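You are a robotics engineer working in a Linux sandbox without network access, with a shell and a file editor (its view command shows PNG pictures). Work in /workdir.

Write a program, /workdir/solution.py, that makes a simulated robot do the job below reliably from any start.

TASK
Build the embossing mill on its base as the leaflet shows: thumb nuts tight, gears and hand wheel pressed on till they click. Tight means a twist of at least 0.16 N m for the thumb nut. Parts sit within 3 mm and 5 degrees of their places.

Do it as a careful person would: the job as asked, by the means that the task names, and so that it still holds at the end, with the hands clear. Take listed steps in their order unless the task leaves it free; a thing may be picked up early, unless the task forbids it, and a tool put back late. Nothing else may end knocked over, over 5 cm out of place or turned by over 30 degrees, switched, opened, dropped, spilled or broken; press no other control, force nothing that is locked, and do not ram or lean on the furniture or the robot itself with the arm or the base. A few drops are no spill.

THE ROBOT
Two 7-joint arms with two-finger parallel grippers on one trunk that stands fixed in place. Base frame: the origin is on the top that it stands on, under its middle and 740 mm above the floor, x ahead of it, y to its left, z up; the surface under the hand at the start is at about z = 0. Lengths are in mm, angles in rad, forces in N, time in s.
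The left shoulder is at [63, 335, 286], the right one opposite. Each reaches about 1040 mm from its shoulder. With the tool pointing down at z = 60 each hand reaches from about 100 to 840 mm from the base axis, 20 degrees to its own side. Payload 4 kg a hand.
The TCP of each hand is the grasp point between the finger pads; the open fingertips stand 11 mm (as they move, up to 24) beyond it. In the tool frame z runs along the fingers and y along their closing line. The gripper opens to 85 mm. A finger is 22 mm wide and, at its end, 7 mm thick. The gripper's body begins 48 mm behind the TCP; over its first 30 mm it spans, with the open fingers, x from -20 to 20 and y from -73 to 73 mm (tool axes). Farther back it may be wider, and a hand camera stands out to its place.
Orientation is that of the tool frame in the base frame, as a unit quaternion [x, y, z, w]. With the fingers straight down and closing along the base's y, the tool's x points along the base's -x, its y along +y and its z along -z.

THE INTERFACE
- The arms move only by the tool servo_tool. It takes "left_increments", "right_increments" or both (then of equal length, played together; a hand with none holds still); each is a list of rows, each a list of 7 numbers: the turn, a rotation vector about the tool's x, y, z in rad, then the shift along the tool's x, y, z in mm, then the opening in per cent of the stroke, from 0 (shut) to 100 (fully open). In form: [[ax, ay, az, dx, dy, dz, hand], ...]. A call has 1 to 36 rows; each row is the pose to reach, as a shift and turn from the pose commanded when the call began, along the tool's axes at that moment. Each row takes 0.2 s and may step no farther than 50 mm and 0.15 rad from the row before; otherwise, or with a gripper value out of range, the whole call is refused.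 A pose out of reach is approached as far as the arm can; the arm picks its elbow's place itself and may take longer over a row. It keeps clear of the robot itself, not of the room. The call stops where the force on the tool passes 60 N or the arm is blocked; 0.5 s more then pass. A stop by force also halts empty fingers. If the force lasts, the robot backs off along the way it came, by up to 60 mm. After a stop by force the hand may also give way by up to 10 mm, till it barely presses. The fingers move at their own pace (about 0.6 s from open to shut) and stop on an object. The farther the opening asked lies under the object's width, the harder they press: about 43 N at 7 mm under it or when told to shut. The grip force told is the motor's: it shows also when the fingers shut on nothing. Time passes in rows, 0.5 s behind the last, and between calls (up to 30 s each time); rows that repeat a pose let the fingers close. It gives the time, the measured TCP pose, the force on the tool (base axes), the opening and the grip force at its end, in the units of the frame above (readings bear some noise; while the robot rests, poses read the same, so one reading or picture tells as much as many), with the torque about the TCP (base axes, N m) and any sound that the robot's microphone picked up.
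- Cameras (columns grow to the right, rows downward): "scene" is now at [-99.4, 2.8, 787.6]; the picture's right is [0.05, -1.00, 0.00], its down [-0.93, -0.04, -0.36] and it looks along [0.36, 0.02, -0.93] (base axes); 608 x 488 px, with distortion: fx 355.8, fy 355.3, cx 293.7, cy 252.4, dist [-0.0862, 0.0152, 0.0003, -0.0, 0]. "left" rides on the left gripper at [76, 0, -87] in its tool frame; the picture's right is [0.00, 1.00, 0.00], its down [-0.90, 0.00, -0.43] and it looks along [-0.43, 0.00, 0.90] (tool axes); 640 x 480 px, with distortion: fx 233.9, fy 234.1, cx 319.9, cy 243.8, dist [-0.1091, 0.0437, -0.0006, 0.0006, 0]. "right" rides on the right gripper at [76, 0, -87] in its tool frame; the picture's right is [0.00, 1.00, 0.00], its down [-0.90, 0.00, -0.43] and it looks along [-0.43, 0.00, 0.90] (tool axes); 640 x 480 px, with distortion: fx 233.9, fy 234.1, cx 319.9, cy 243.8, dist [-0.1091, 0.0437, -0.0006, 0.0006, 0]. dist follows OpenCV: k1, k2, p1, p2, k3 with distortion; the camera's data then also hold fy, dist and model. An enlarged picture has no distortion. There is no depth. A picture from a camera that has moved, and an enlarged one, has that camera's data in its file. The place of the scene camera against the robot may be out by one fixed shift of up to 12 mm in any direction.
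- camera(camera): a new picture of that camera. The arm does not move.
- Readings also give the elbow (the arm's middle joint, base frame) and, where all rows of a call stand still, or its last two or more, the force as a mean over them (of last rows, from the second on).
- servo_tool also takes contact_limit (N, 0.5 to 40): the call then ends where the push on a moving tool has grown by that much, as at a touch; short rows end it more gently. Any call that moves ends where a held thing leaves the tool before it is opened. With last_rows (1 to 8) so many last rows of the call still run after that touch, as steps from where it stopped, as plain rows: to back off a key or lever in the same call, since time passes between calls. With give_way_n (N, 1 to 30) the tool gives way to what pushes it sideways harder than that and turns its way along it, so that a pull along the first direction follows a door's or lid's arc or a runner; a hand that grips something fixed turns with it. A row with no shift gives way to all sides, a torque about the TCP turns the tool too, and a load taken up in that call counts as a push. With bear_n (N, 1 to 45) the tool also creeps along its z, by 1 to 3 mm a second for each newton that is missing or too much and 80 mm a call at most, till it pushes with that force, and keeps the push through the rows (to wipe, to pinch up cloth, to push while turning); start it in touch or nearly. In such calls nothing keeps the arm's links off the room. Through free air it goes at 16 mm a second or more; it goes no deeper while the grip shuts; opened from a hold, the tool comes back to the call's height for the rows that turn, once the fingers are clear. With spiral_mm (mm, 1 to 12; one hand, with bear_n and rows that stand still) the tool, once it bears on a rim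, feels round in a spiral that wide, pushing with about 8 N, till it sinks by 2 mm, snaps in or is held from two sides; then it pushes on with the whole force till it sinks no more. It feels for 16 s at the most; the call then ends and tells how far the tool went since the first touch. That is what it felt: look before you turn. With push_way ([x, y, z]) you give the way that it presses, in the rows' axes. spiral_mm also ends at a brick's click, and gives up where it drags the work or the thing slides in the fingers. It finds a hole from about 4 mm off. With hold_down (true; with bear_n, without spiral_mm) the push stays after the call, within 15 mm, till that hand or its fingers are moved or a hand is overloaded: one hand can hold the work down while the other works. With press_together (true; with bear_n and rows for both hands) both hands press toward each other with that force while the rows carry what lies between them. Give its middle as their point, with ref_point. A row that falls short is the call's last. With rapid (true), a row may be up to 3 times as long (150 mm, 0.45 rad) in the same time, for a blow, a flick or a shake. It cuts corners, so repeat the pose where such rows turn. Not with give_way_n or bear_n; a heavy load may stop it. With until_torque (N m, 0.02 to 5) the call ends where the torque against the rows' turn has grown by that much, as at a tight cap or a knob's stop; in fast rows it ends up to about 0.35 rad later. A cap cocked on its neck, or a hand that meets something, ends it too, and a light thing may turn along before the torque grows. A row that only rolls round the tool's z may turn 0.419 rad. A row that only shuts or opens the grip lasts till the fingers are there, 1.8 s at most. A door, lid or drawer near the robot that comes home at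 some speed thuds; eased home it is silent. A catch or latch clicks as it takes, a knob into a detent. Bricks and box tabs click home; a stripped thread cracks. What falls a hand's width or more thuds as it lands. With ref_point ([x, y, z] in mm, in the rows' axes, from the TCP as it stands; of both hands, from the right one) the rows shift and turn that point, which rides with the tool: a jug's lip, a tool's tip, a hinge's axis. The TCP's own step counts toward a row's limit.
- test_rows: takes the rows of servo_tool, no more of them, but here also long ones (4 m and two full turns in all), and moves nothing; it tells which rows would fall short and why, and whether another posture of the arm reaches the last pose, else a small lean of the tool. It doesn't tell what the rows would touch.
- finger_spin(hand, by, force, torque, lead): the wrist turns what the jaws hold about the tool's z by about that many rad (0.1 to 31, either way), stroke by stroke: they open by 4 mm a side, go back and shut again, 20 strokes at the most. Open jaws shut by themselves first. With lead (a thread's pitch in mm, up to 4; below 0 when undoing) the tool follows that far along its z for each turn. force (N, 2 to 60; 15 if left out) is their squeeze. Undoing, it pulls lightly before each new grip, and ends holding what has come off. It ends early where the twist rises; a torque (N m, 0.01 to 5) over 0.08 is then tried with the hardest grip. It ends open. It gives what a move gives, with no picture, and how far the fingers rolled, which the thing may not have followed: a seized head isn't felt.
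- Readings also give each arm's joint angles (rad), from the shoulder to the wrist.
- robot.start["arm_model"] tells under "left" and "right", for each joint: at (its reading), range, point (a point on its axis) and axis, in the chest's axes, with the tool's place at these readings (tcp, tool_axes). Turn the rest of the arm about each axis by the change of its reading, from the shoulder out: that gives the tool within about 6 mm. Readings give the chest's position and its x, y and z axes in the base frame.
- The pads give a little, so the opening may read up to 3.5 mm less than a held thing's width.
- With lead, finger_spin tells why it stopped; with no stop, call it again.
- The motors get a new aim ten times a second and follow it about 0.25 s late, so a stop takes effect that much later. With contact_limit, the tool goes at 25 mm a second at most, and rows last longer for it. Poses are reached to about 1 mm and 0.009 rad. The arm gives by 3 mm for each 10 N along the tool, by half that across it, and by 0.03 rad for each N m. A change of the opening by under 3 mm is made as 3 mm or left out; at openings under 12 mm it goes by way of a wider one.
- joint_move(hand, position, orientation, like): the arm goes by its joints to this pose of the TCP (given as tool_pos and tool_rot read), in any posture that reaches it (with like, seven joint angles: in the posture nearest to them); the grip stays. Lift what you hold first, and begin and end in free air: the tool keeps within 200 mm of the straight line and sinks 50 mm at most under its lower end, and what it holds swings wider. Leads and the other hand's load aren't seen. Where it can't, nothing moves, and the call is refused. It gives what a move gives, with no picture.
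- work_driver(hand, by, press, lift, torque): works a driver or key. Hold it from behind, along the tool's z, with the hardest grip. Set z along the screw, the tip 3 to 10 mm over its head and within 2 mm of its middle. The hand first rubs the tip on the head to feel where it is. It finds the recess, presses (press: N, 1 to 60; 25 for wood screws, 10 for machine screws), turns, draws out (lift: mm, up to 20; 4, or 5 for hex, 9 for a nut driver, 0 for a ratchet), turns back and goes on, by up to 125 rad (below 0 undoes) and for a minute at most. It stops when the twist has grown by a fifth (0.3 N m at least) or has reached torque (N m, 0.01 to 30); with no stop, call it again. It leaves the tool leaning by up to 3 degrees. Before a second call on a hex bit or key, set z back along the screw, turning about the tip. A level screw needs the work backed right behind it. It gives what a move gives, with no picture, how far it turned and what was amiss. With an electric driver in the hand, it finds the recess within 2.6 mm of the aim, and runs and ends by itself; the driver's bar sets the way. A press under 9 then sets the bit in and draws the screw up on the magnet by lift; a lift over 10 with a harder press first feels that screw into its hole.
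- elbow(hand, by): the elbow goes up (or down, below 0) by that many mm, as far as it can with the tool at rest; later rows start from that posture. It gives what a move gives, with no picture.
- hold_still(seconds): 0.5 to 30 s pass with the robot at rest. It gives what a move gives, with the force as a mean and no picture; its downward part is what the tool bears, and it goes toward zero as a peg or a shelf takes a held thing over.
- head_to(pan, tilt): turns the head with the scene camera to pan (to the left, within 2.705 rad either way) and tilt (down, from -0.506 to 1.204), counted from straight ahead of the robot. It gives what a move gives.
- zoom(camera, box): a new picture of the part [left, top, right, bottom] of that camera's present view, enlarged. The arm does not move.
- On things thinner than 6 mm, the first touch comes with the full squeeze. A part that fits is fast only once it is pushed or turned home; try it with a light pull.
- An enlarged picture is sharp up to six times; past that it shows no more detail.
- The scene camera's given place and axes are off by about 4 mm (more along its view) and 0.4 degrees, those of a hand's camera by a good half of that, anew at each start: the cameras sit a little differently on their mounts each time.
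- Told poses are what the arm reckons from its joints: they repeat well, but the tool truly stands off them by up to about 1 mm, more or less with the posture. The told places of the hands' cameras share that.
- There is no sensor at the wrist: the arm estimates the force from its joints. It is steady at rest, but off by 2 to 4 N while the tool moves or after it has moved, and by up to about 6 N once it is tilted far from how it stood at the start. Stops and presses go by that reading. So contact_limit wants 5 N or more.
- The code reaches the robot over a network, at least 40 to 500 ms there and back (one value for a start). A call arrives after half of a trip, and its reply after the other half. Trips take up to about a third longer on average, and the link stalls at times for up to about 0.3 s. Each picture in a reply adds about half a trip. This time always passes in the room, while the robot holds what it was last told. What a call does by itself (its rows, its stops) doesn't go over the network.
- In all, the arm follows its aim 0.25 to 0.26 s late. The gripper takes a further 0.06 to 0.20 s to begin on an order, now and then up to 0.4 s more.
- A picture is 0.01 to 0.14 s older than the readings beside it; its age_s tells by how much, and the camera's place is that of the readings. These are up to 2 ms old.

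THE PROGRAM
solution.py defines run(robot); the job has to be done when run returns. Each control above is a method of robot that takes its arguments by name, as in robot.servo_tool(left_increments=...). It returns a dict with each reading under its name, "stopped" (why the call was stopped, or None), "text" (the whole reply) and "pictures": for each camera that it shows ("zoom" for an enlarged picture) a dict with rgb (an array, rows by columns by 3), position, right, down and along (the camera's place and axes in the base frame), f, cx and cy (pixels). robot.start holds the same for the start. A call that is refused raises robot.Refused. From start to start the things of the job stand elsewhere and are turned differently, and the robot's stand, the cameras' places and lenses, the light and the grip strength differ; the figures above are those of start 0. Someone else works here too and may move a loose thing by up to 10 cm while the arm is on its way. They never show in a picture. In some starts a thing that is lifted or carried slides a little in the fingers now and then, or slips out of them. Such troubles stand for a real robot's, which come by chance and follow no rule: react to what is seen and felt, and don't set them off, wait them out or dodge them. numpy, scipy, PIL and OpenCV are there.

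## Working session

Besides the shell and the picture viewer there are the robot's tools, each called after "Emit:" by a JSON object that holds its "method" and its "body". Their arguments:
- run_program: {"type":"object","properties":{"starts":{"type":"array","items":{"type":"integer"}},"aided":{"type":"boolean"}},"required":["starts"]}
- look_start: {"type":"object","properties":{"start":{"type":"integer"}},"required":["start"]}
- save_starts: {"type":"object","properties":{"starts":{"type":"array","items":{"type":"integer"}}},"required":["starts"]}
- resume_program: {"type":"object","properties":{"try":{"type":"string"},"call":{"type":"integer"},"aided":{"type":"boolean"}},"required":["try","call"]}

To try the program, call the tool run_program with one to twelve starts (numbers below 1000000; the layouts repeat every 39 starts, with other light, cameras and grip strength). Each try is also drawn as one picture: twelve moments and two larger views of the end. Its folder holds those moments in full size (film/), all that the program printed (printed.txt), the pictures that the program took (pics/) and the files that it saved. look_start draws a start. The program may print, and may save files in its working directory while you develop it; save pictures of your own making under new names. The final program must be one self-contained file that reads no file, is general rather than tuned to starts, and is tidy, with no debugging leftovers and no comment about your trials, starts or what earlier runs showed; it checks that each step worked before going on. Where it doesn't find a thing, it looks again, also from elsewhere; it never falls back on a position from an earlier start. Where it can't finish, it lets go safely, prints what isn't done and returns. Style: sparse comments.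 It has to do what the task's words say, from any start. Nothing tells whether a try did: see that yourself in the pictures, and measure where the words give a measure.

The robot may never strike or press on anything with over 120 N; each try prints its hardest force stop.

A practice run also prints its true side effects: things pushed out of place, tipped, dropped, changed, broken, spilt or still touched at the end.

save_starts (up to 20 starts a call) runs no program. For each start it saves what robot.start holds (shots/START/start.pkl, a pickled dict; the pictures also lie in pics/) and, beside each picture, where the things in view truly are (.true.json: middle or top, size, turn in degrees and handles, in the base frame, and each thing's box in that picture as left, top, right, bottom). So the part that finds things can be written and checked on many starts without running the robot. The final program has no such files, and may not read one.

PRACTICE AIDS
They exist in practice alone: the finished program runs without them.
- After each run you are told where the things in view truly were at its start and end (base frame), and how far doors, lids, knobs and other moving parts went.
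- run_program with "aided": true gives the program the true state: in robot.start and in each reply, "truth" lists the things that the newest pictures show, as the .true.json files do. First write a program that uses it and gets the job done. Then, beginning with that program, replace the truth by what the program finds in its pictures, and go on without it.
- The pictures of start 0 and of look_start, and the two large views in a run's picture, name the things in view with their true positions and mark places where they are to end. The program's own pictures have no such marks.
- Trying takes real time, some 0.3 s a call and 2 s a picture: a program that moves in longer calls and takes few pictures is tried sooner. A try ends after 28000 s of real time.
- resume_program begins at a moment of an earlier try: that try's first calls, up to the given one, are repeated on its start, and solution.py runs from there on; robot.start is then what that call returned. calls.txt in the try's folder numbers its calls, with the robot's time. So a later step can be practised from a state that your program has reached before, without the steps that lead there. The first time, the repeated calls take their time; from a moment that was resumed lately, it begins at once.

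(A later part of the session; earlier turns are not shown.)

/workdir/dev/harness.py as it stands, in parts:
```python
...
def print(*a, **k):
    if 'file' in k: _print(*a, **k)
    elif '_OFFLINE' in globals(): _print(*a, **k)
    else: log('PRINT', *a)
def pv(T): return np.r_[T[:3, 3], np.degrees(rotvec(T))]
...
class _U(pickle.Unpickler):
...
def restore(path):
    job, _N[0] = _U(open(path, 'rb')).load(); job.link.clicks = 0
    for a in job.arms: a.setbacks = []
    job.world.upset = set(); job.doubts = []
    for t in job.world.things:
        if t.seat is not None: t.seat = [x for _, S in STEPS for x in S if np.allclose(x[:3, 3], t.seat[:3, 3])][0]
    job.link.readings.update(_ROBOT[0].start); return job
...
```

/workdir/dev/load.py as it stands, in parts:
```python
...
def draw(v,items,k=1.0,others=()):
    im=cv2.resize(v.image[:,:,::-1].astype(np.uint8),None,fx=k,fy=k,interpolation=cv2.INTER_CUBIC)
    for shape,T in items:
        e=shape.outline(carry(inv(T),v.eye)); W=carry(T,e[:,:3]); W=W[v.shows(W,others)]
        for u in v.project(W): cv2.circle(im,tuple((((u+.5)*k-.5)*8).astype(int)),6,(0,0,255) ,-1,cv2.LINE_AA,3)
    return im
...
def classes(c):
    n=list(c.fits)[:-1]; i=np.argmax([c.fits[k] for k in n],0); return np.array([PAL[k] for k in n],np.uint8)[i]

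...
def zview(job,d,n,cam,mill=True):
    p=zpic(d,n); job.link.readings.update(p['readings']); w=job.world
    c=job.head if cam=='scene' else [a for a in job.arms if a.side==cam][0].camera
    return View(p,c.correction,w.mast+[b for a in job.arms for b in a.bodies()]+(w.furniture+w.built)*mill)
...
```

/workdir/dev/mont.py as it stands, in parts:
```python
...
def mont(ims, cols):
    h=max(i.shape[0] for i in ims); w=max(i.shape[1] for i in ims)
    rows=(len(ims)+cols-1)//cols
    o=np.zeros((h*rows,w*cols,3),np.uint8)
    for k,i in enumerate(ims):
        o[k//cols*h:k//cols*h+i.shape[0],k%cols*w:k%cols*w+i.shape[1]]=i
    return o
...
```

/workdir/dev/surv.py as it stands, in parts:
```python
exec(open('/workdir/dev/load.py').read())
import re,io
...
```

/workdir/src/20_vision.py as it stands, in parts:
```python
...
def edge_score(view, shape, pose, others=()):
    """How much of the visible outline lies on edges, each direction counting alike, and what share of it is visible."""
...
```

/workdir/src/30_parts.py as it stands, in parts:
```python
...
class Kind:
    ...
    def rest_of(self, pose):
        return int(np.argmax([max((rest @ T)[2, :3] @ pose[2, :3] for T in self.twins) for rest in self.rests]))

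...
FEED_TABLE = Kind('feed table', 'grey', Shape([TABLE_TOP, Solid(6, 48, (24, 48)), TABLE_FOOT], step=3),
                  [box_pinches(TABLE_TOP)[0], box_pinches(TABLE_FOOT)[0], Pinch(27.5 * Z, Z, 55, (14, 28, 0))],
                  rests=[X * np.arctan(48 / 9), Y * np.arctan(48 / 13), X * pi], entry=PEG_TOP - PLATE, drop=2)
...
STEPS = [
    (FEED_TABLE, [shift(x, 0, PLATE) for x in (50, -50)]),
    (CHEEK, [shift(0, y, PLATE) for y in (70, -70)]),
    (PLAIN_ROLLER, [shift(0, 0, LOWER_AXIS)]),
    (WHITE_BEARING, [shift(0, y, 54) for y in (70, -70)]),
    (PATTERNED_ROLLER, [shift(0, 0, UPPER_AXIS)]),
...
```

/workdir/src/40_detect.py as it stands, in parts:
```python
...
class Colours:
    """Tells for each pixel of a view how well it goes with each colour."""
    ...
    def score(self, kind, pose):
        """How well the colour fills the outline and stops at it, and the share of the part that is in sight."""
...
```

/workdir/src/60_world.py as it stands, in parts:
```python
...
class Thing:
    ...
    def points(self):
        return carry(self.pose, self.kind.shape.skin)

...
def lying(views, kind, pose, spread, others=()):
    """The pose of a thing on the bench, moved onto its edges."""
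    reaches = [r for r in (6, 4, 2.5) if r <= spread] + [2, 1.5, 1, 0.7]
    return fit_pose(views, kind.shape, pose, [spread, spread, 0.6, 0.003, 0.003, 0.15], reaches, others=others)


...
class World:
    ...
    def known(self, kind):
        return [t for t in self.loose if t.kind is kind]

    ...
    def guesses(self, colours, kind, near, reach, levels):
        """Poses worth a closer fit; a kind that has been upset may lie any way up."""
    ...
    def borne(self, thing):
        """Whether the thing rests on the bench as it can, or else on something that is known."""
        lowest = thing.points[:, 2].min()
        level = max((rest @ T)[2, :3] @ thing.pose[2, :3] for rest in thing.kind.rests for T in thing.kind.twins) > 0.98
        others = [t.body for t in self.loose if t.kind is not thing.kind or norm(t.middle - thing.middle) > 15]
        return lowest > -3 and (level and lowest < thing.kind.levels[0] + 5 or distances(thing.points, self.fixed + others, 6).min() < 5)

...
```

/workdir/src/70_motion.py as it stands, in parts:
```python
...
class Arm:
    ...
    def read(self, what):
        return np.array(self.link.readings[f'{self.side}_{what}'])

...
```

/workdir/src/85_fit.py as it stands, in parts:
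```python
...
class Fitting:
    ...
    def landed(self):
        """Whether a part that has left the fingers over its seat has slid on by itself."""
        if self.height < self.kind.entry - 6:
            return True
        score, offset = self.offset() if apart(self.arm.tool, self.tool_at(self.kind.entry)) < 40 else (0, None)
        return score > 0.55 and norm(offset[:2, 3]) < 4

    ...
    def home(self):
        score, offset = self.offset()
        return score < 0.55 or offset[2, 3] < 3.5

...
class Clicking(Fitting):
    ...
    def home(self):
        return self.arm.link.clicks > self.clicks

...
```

View /workdir/view/a.jpg

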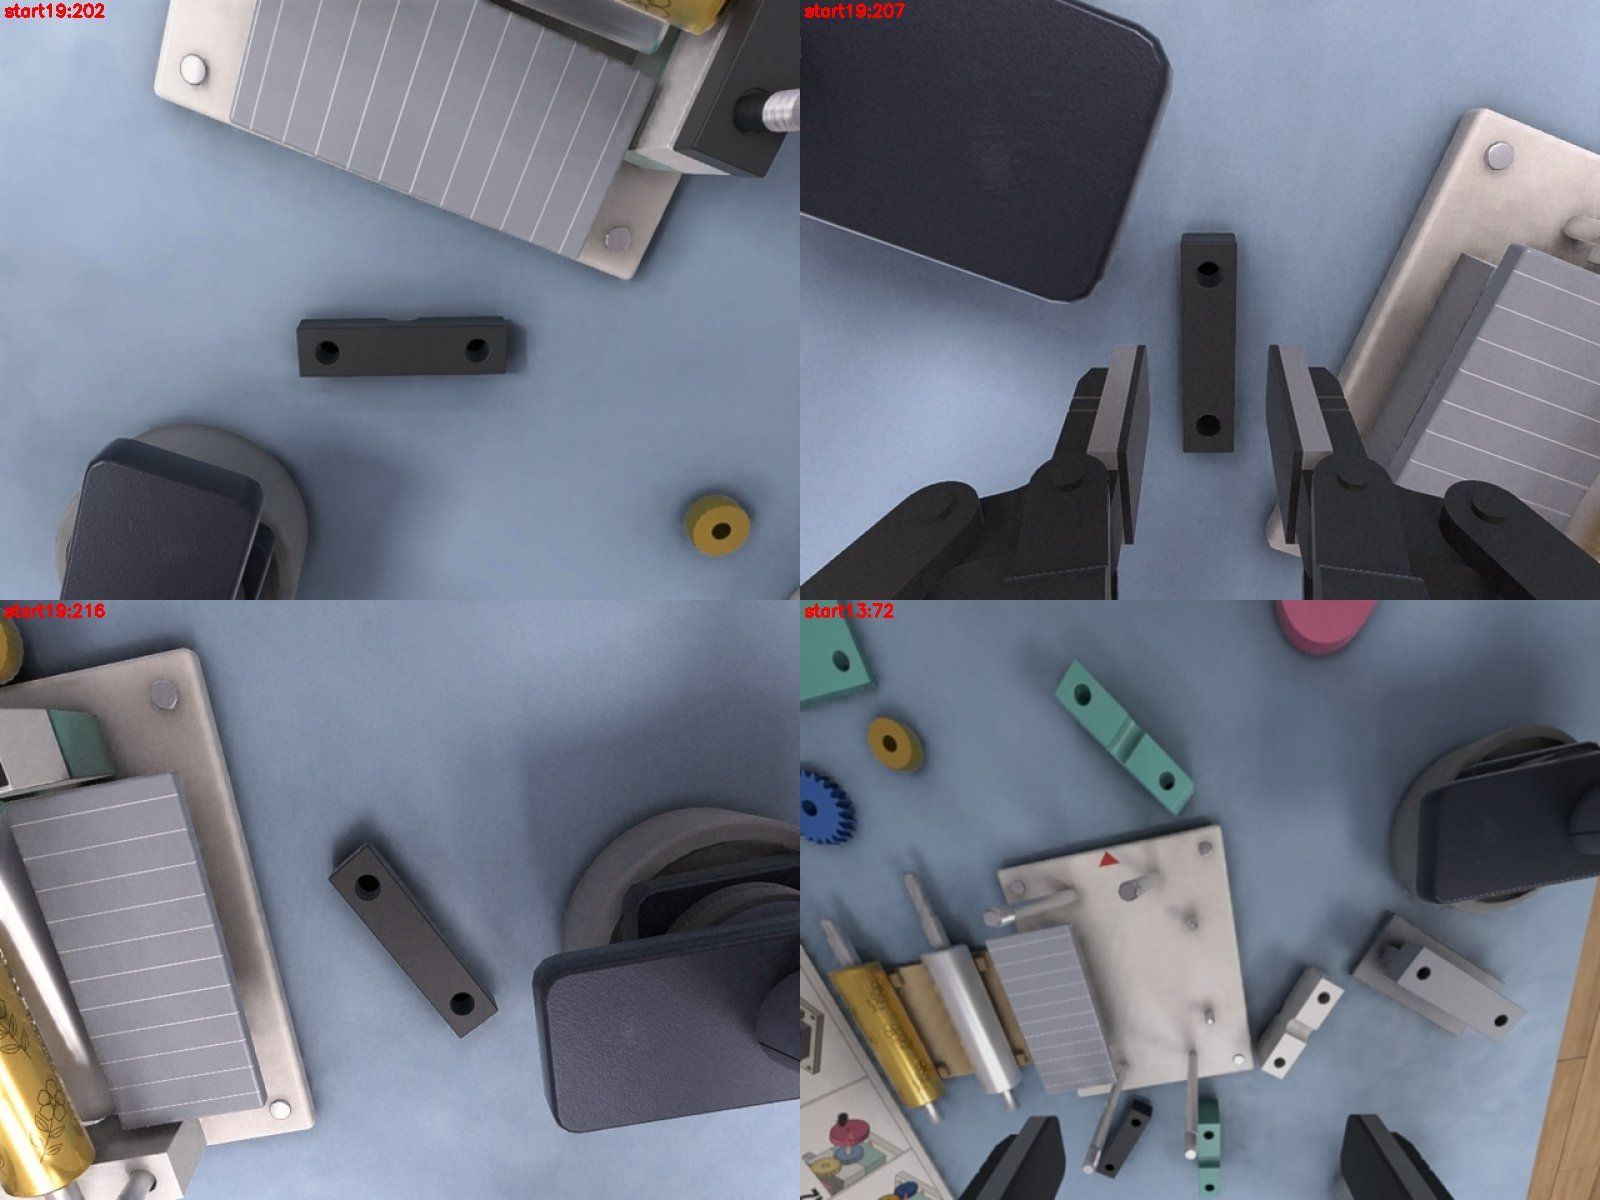

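```bash
cd /workdir
cat >> dev/load.py <<'EOF'
def wview(d,n,cam,ck='prepared'):
    """job with the world as it was before the update that followed call n, and that view"""
    d='runs/'+d; job=restore(f'{d}/{ck}.ck'); w,near,reach,a=_U(open(f'{d}/w{n}.ck','rb')).load(); job.world=w
    for t in w.things:
        if t.seat is not None: t.seat = [x for _, S in STEPS for x in S if np.allclose(x[:3, 3], t.seat[:3, 3])][0]
    for x in job.arms: x.world=w
    return job,zview(job,d,n,cam),near,reach
EOF
cat > /tmp/t.py <<'EOF'
exec(open('/workdir/dev/load.py').read())
ims=[]
for n in (98,101):
    job,v,near,reach=wview('028_start24',n,'left'); w=job.world; k=FEED_TABLE; c=Colours(v,functools.partial(w.over_bench,margin=8)); print(n,near,reach,[pv(t.pose) for t in w.known(k)]); R=[]
    for g in w.guesses(c,k,near,reach,(0,)):
        for P in (lying([v],k,g,4),):
            t=Thing(k,P); print(' ',k.rest_of(g),t.middle,np.round(c.score(k,g),2),np.round(c.score(k,P),2),np.round(edge_score(v,k.shape,P),2),w.borne(t),round(t.points[:,2].min(),1)); R.append(P)
    ims+=[draw(v,[(k.shape,R[-1])]),classes(c)]
cv2.imwrite('view/a.jpg',mont(ims,2))
EOF
OMP_NUM_THREADS=1 python3 /tmp/t.py 2>&1 | tail -32; dev/l 028_start21 636 654 170 | cut -c1-200
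```

```text
98 [398.32 498.44  15.  ] 120 []
  0 [304.38 473.63  27.5 ] [0.45 0.79] [0.47 0.79] [0.24 0.8 ] True -0.0
  0 [360.96 488.15  27.43] [0.18 1.  ] [0.18 1.  ] [0.16 1.  ] True -0.1
  0 [405.51 495.27  27.5 ] [0.27 1.  ] [0.27 1.  ] [0.09 0.99] True -0.0
  1 [396.13 495.67  52.1 ] [0.77 1.  ] [0.76 1.  ] [0.63 0.51] True -0.2
  1 [395.4  495.21  52.31] [0.27 1.  ] [0.26 1.  ] [0.23 1.  ] True 0.0
  1 [340.77 517.29  52.22] [0.25 1.  ] [0.27 1.  ] [0.19 0.74] True -0.0
  1 [339.47 520.51  52.26] [0.07 1.  ] [0.07 1.  ] [0.18 1.  ] True 0.0
  1 [309.03 482.17  52.3 ] [0.24 0.85] [0.22 0.8 ] [0.15 0.85] True 0.0
  1 [310.84 484.32  52.25] [0.17 0.78] [0.17 0.78] [0.14 0.87] True 0.0
  2 [380.03 491.53  20.7 ] [0.39 1.  ] [0.39 1.  ] [0.13 0.89] True -0.0
  2 [380.54 491.15  20.72] [0.17 1.  ] [0.17 1.  ] [0.14 1.  ] True 0.0
  2 [320.62 477.83  20.75] [0.38 0.92] [0.49 0.92] [0.19 0.82] True 0.0
  2 [320.24 477.25  20.73] [0.04 0.98] [0.15 0.98] [0.21 0.95] True 0.0
  3 [380.64 486.07  27.52] [0.33 1.  ] [0.33 1.  ] [0.15 0.95] True 0.0
  3 [380.69 486.05  27.53] [0.33 1.  ] [0.33 1.  ] [0.15 0.95] True 0.0
  3 [315.87 494.38  27.39] [0.37 1.  ] [0.37 1.  ] [0.15 1.  ] True -0.1
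  3 [315.86 494.38  27.39] [0.37 1.  ] [0.37 1.  ] [0.15 1.  ] True -0.1
  3 [283.13 462.86  27.48] [0.33 0.74] [0.37 0.76] [0.16 0.8 ] True -0.0
  3 [283.13 462.86  27.48] [0.33 0.74] [0.37 0.76] [0.16 0.8 ] True -0.0
Traceback (most recent call last):
  File "/tmp/t.py", line 8, in <module>
    ims+=[draw(v,[(k.shape,R[-1])]),classes(c)]
                                    ~~~~~~~^^^
  File "<string>", line 21, in classes
KeyError: 'wood'
636 sv right 2 {} [296.8, -318.7, 93.2] gap 16.1 F [2.4, -1.6, 4.3]  
637 sv right 1 {'cl': 40} [296.8, -318.7, 93.2] gap 0.0 F [2.3, -1.7, 4.3]  
638 sv right 2 {'cl': 7} [297.2, -311.1, 94.0] gap 0.0 F [2.3, -3.1, 5.3]  
639 sv right 3 {'bear_n': 24, 'push_way': ([ 0., -0., 1.])} [297.4, -306.7, 94.0] gap 0.0 F [1.5, -22.1, 8.6]  
639 pressed 4.4 moment [-0.71 -0.23 0.42]
640 sv right 3 {'bear_n': 35, 'push_way': ([ 0.01, -0. , 1. ])} [297.3, -306.5, 93.9] gap 0.0 F [1.6, -36.1, 10.8]  
640 pressed 0.2 moment [-0.61 -0.22 0.46]
641 sv right 3 {'bear_n': 45, 'push_way': ([ 0.01, -0. , 1. ])} [297.3, -306.3, 93.9] gap 0.0 F [1.0, -44.8, 12.2]  
641 pressed 0.2 moment [-0.54 -0.22 0.5 ]
642 sv right 8 {'cl': 10} [297.4, -306.2, 93.9] gap 0.0 F [-0.5, -49.8, 13.1]  
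643 sv right 2 {} [297.5, -306.7, 94.0] gap 0.0 F [1.3, -24.0, 8.9]  
644 sv right 2 {'cl': 20} [297.5, -310.6, 93.9] gap 0.0 F [2.9, -0.6, 5.3]  
644 PRINT the right arm fell short: None; trying another way
645 sv right 2 {} [297.0, -318.6, 93.2] gap 0.0 F [3.0, 0.3, 6.2]  
646 sv right 1 {'cl': 40} [297.0, -318.5, 93.1] gap 16.1 F [2.9, 0.4, 6.3]  
647 sv right 2 {'cl': 7} [296.7, -311.0, 93.8] gap 16.1 F [3.2, -2.9, 5.0]  
648 sv right 3 {'bear_n': 24, 'push_way': ([-0. , 0.01, 1. ])} [297.1, -307.2, 93.9] gap 16.1 F [1.3, -22.0, 8.9]  
648 pressed 3.8 moment [-0.93 -0.23 0.16]
649 sv right 3 {'bear_n': 35, 'push_way': ([-0., 0., 1.])} [297.0, -307.0, 93.8] gap 16.4 F [1.0, -36.0, 10.8]  
649 pressed 0.2 moment [-0.79 -0.22 0.15]
650 sv right 3 {'bear_n': 45, 'push_way': ([0., 0., 1.])} [297.2, -306.8, 93.9] gap 16.7 F [0.6, -45.2, 12.3]  
650 pressed 0.2 moment [-0.72 -0.22 0.19]
651 sv right 8 {'cl': 10} [297.2, -306.7, 93.9] gap 16.7 F [1.1, -50.0, 12.8]  
652 sv right 2 {} [297.0, -307.1, 93.7] gap 16.1 F [2.5, -25.2, 9.2]  
653 sv right 2 {'cl': 20} [297.5, -309.3, 93.8] gap 16.1 F [2.4, -1.2, 5.6]  
653 PRINT the right arm fell short: None; trying another way
654 sv right 2 {} [296.7, -319.2, 94.0] gap 16.1 F [3.4, -1.7, 5.8]  
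```

```bash
cd /workdir && ls && wc -l src/*.py && cat src/00_head.py src/10_shapes.py src/20_vision.py
```

```text
__pycache__
bak
dev
pics
runs
shots
solution.py
src
start0
view
    70 src/00_head.py
   150 src/10_shapes.py
   117 src/20_vision.py
   135 src/30_parts.py
   135 src/40_detect.py
   154 src/50_arm.py
   209 src/60_world.py
   290 src/70_motion.py
   156 src/80_plan.py
   226 src/85_fit.py
   352 src/90_job.py
  1994 total
"""Builds the embossing mill: finds each part, plans a grasp that also suits its seat, fits it and checks it."""
import collections
import copy
import functools
import itertools

import cv2
import numpy as np
from numpy import pi
from numpy.linalg import inv, norm
from scipy.optimize import least_squares
from scipy.spatial.transform import Rotation

X, Y, Z = np.eye(3)


class Trouble(Exception):
    """A step did not work; it may be tried again."""


class Hopeless(Exception):
    """Every way to go on has been tried."""


def frame(R=np.eye(3), p=(0, 0, 0)):
    T = np.eye(4)
    T[:3, :3], T[:3, 3] = R, p
    return T


def shift(*p):
    return frame(p=np.ravel(p))


def turn(vector):
    return frame(Rotation.from_rotvec(vector).as_matrix())


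def nudge(x):
    return shift(x[:3]) @ turn(x[3:6])


def carry(T, points):
    return np.asarray(points, float) @ T[:3, :3].T + T[:3, 3]


def unit(v):
    return v / norm(v, axis=-1, keepdims=True)


def rotvec(T):
    return Rotation.from_matrix(T[..., :3, :3]).as_rotvec()


def angle(A, B):
    """By how much two poses are turned against each other."""
    return np.arccos(np.clip(((A[..., :3, :3] * B[..., :3, :3]).sum((-1, -2)) - 1) / 2, -1, 1))


def apart(A, B):
    return norm(A[..., :3, 3] - B[..., :3, 3], axis=-1)


def between(A, B, t):
    return frame(A[:3, :3], A[:3, 3] + t * (B[:3, 3] - A[:3, 3])) @ turn(t * rotvec(inv(A) @ B))


def spaced(lo, hi, step):
    n = max(1, int(round((hi - lo) / step)))
    return lo + (np.arange(n) + 0.5) * (hi - lo) / n


# ---------------------------------------------------------------- shapes

class Solid:
    """A box, or a cylinder along one axis, given by its bounds."""

    def __init__(self, x, y, z, axis=None, edged=True, painted=True):
        self.lo, self.hi = np.array([v if np.ndim(v) else (-v, v) for v in (x, y, z)], float).T
        self.mid, self.half = (self.lo + self.hi) / 2, (self.hi - self.lo) / 2
        self.axis, self.edged, self.painted = axis, edged, painted
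        if axis is not None:
            self.across = [(axis + 1) % 3, (axis + 2) % 3]
            self.radius = self.half[self.across[0]]

    def distance(self, points):
        d = [np.abs(points[..., i] - self.mid[i]) for i in range(3)]
        if self.axis is None:
            d = [v - h for v, h in zip(d, self.half)]
        else:
            d = [np.sqrt(sum(d[i] ** 2 for i in self.across)) - self.radius, d[self.axis] - self.half[self.axis]]
        return np.sqrt(sum(np.maximum(v, 0) ** 2 for v in d)) + np.minimum(functools.reduce(np.maximum, d), 0)

    def hides(self, points, eye, grow):
        start, way = points - self.mid, eye - points + 1e-9
        a, b = (-self.half - grow - start) / way, (self.half + grow - start) / way
        enter, leave = np.maximum(np.minimum(a, b).max(1), 0), np.minimum(np.maximum(a, b).min(1), 1)
        if self.axis is not None:
            s, w = start[:, self.across], way[:, self.across]
            t = np.clip(-(s * w).sum(1) / (w * w).sum(1), enter, leave)
            return (enter < leave) & (norm(s + t[:, None] * w, axis=1) < self.radius + grow)
        return enter < leave

    def ring(self, angles):
        u, v = np.eye(3)[self.across]
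        return np.outer(np.cos(angles), u) + np.outer(np.sin(angles), v)

    def corners(self):
        if self.axis is None:
            return self.mid + self.half * np.array(list(itertools.product((-1, 1), repeat=3)))
        rim = self.mid + self.radius * self.ring(spaced(0, 2 * pi, 0.3))
        along = np.eye(3)[self.axis] * self.half
        return np.vstack([rim - along, rim + along])

    def edges(self, step):
        if self.axis is None:
            pairs = itertools.combinations(self.corners(), 2)
            return np.vstack([segment(a, b, step, 1.5) for a, b in pairs if np.count_nonzero(np.abs(a - b) > 1e-6) == 1])
        angles = spaced(0, 2 * pi, min(step / self.radius, 0.26))
        along = np.eye(3)[self.axis] * self.half
        return np.vstack([np.c_[self.mid + s * along + self.radius * self.ring(angles), self.ring(angles + pi / 2)] for s in (-1, 1)])

    def flanks(self, eye, step):
        d = (eye - self.mid)[self.across]
        if norm(d) < 1.05 * self.radius:
            return np.zeros((0, 6))
        angles = np.arctan2(d[1], d[0]) + np.array([-1, 1]) * np.arccos(self.radius / norm(d))
        along = np.eye(3)[self.axis] * self.half
        return np.vstack([segment(p - along, p + along, step, 0.7) for p in self.mid + self.radius * self.ring(angles)])

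    def skin(self, step):
        grid = [np.linspace(a, b, int(np.ceil((b - a) / step)) + 1) for a, b in zip(self.lo, self.hi)]
        points = np.stack(np.meshgrid(*grid), -1).reshape(-1, 3)
        points = points[np.abs(self.distance(points)) < 1e-6]
        if self.axis is None:
            return points
        rim = self.radius * self.ring(spaced(0, 2 * pi, min(step / self.radius, 0.8)))
        axis = self.mid + np.outer(grid[self.axis] - self.mid[self.axis], np.eye(3)[self.axis])
        return np.vstack([points, (axis[:, None] + rim).reshape(-1, 3)])


def rod(radius, z, x=0.0, y=0.0, **more):
    return Solid((x - radius, x + radius), (y - radius, y + radius), z, axis=2, **more)


def axle(radius, y, z=0.0, **more):
    return Solid(radius, y, (z - radius, z + radius), axis=1, **more)


def segment(a, b, step, trim=0.0):
    a, b = np.array(a, float), np.array(b, float)
    length = norm(b - a)
    trim = min(trim, length / 3)
    points = a + np.outer(spaced(trim, length - trim, step), (b - a) / length)
    return np.c_[points, np.tile((b - a) / length, (len(points), 1))]


def polygon(corners, step, trim=0.0):
    return np.vstack([segment(a, b, step, trim) for a, b in zip(corners, np.roll(corners, 1, 0))])


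class Shape:
    """Solids less cuts, with the edges that a picture shows of them (rows of point and direction)."""

    def __init__(self, solids, cuts=(), lines=(), step=2.0):
        self.solids, self.cuts, self.step = solids, cuts, step
        edges = np.vstack([np.zeros((0, 6))] + [s.edges(step) for s in [*solids, *cuts] if s.edged])
        keep = np.abs(self.distance(edges[:, :3])) < 0.05
        for cut in cuts:
            keep &= cut.distance(edges[:, :3]) > -0.05
            if cut.axis == 1:
                keep &= norm((edges[:, :3] - cut.mid)[:, cut.across], axis=1) > cut.radius - 0.05
        self.edges = np.vstack([edges[keep], *lines])
        self.corners = np.vstack([s.corners() for s in solids])
        self.box = Solid(*zip(self.corners.min(0), self.corners.max(0)))
        self.mid, self.radius = self.box.mid, norm(self.corners - self.box.mid, axis=1).max()

    def skin(self):
        return np.vstack([s.skin(np.clip(s.half.min() / 3, 4, 8)) for s in self.solids])

    def distance(self, points):
        return functools.reduce(np.minimum, (s.distance(points) for s in self.solids))

    def hides(self, points, eye, grow):
        hidden = self.box.hides(points, eye, grow + 0.2)
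        if hidden.any():
            hidden[hidden] = np.any([s.hides(points[hidden], eye, grow) & (s.distance(eye) > 8) for s in self.solids], 0)
        return hidden

    def outline(self, eye):
        round_ones = [s.flanks(eye, self.step) for s in self.solids if s.edged and s.axis is not None]
        edges = np.vstack([self.edges, *round_ones])
        return edges[~self.hides(edges[:, :3], eye, -0.15)]


def distances(points, obstacles, limit):
    """From each point to the nearest of the (shape, pose) obstacles, told up to the limit."""
    flat = np.ascontiguousarray(points.reshape(-1, 3).T)
    least, lo, hi = np.full(flat.shape[1], float(limit)), flat.min(1), flat.max(1)
    poses = np.array([pose for _, pose in obstacles]).reshape(-1, 4, 4)
    mids, halves = (np.array([getattr(shape.box, a) for shape, _ in obstacles]).reshape(-1, 3, 1) for a in ('mid', 'half'))
    centres, extents = poses[:, :3, 3] + (poses[:, :3, :3] @ mids)[..., 0], (np.abs(poses[:, :3, :3]) @ halves)[..., 0] + limit
    for i in np.flatnonzero(((centres + extents > lo) & (centres - extents < hi)).all(1)):
        local = poses[i, :3, :3].T @ (flat - poses[i, :3, 3:])
        x, y, z = np.abs(local - mids[i]) < halves[i] + limit
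        near = np.flatnonzero(x & y & z)
        if len(near):
            least[near] = np.minimum(least[near], obstacles[i][0].distance(local[:, near].T))
    return least.reshape(points.shape[:-1])


def block(x, y, z, axis=None):
    return Shape([Solid(x, y, z, axis, edged=False)])


def strut(a, b, radius):
    z = unit(np.subtract(b, a))
    x = unit(np.cross(np.eye(3)[np.argmin(np.abs(z))], z))
    return block(radius, radius, (0, norm(np.subtract(b, a))), 2), frame(np.c_[x, np.cross(z, x), z], a)


# ---------------------------------------------------------------- pictures

def camera_frame(picture):
    axes = np.array([picture['right'], picture['down'], picture['along']]).T
    return frame(Rotation.from_matrix(axes).as_matrix(), picture['position'])


class View:
    """An enlarged (so undistorted) picture, and the things known to stand in its way."""

    def __init__(self, picture, correction=np.eye(4), blockers=()):
        self.told = camera_frame(picture)
        self.pose = self.told @ correction
        self.f, self.centre = picture['f'], np.array([picture['cx'], picture['cy']])
        self.image = cv2.GaussianBlur(picture['rgb'].astype(np.float32), (0, 0), 0.8)
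        self.size = np.array(self.image.shape[1::-1])
        self.blockers = list(blockers)

    @property
    def eye(self):
        return self.pose[:3, 3]

    def project(self, points):
        c = (points - self.eye) @ self.pose[:3, :3]
        return self.f * c[..., :2] / np.maximum(c[..., 2:], 1.0) + self.centre

    def ground(self, pixels, height):
        rays = ((pixels - self.centre) / self.f) @ self.pose[:3, :2].T + self.pose[:3, 2]
        return self.eye + rays * (height - self.eye[2]) / np.minimum(rays[..., 2:], -0.02)

    def window(self, zoom, corner):
        part = copy.copy(self)
        part.f, part.centre = self.f * zoom, (self.centre + 0.5) * zoom - 0.5 - corner
        return part

    def sample(self, pixels):
        return cv2.remap(self.image, pixels.astype(np.float32), None, cv2.INTER_LINEAR, borderMode=cv2.BORDER_REPLICATE)

    def shows(self, points, others=()):
        pixels = self.project(points)
        seen = ((pixels > 3) & (pixels < self.size - 4)).all(1)
        for shape, pose in [*self.blockers, *others]:
            index = np.flatnonzero(seen)
            if len(index):
                local = inv(pose)
                seen[index] = ~shape.hides(carry(local, points[index]), carry(local, self.eye), 0.5)
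        return seen


def find_edges(view, shape, pose, reach, others=()):
    """For each visible edge point: the picture's edge within reach (mm) across it, and how clear that is."""
    edges = shape.outline(carry(inv(pose), view.eye))
    edges = edges[view.shows(carry(pose, edges[:, :3]), others)]
    scale = view.f / norm(carry(pose, shape.mid) - view.eye)
    pixels = view.project(carry(pose, edges[:, :3]))
    along = view.project(carry(pose, edges[:, :3] + 0.1 * edges[:, 3:])) - pixels
    keep = norm(along, axis=1) > 0.02 * scale
    points, pixels, along = edges[keep, :3], pixels[keep], unit(along[keep])
    normal = along[:, ::-1] * (1, -1)
    if not len(points):
        return points, normal, np.zeros(0), np.zeros(0), np.zeros(0), scale
    n = int(np.clip(np.ceil(reach * scale), 2, 60))
    offsets = np.arange(-n - 2, n + 3)
    across = pixels[:, None] + normal[:, None] * offsets[:, None]
    profile = np.mean([view.sample(across + k * along[:, None]) for k in (-1.5, 0, 1.5)], 0)
    slope = norm(profile[:, 2:] - profile[:, :-2], axis=2) / np.sqrt(profile[:, 1:-1].mean(2) / 128 + 0.1)
    before, here, after = slope[:, :-2], slope[:, 1:-1], slope[:, 2:]
    clear = np.where((here >= before) & (here > after), here ** 2 / (here ** 2 + 12.0 ** 2), 0)
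    best = np.argmax(clear * np.exp(-(offsets[2:-2] / n) ** 2), 1)
    before, here, after, clear = (a[np.arange(len(best)), best] for a in (before, here, after, clear))
    offset = best - n + np.clip(0.5 * (after - before) / np.maximum(2 * here - before - after, 1e-6), -0.5, 0.5)
    return points, normal, (normal * pixels).sum(1) + offset, clear, offset, scale


def align(views, shape, poses_of, sigma, reaches, others=()):
    """The parameters, spread by sigma about zero, for which poses_of lays the shape on the views' edges."""
    sigma = np.asarray(sigma, float)
    x = np.zeros(len(sigma))
    for reach in reaches:
        found = [find_edges(v, shape, T, reach, others) for v, T in zip(views, poses_of(x))]
        weight = np.concatenate([f[3] for f in found])
        if weight.sum() < 5:
            break
        width = np.concatenate([np.full(len(f[3]), max(0.3 * reach, 0.6 / f[5])) for f in found])

        def misses(x):
            return np.concatenate([((v.project(carry(T, f[0])) * f[1]).sum(1) - f[2]) / f[5]
                                   for v, T, f in zip(views, poses_of(x), found)]) / width

        miss = misses(x)
        J = np.stack([(misses(x + step) - miss) * 1e3 for step in np.diag(sigma) * 1e-3], 1)
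        u = np.zeros(len(x))
        for _ in range(6):
            w = 0.3 * weight / (1 + (miss + J @ u) ** 2) ** 1.5
            u = -np.linalg.solve(J.T @ (J * w[:, None]) + np.eye(len(x)), J.T @ (w * miss) + x / sigma)
        x = x + u * sigma
    return x


def fit_pose(views, shape, pose, sigma, reaches, axes=np.eye(4), others=()):
    """The pose moved onto the views' edges; sigma holds for shifts and turns along the given axes."""
    pivot = frame(axes[:3, :3], carry(pose, shape.mid))
    rest = inv(pivot) @ pose
    x = align(views, shape, lambda x: [pivot @ nudge(x) @ rest] * len(views), sigma, reaches, others)
    return pivot @ nudge(x) @ rest


def edge_score(view, shape, pose, others=()):
    """How much of the visible outline lies on edges, each direction counting alike, and what share of it is visible."""
    points, normal, _, clear, offset, scale = find_edges(view, shape, pose, 1.0, others)
    if len(points) < 8:
        return 0.0, 0.0
    on_edge = np.sqrt(clear) * np.exp(-(offset / max(0.6 * scale, 1.3)) ** 2)
    alike = ((normal @ normal.T) ** 8).mean(1)
    return np.average(on_edge, weights=1 / (alike + 0.1)), len(points) / len(shape.outline(carry(inv(pose), view.eye)))
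```

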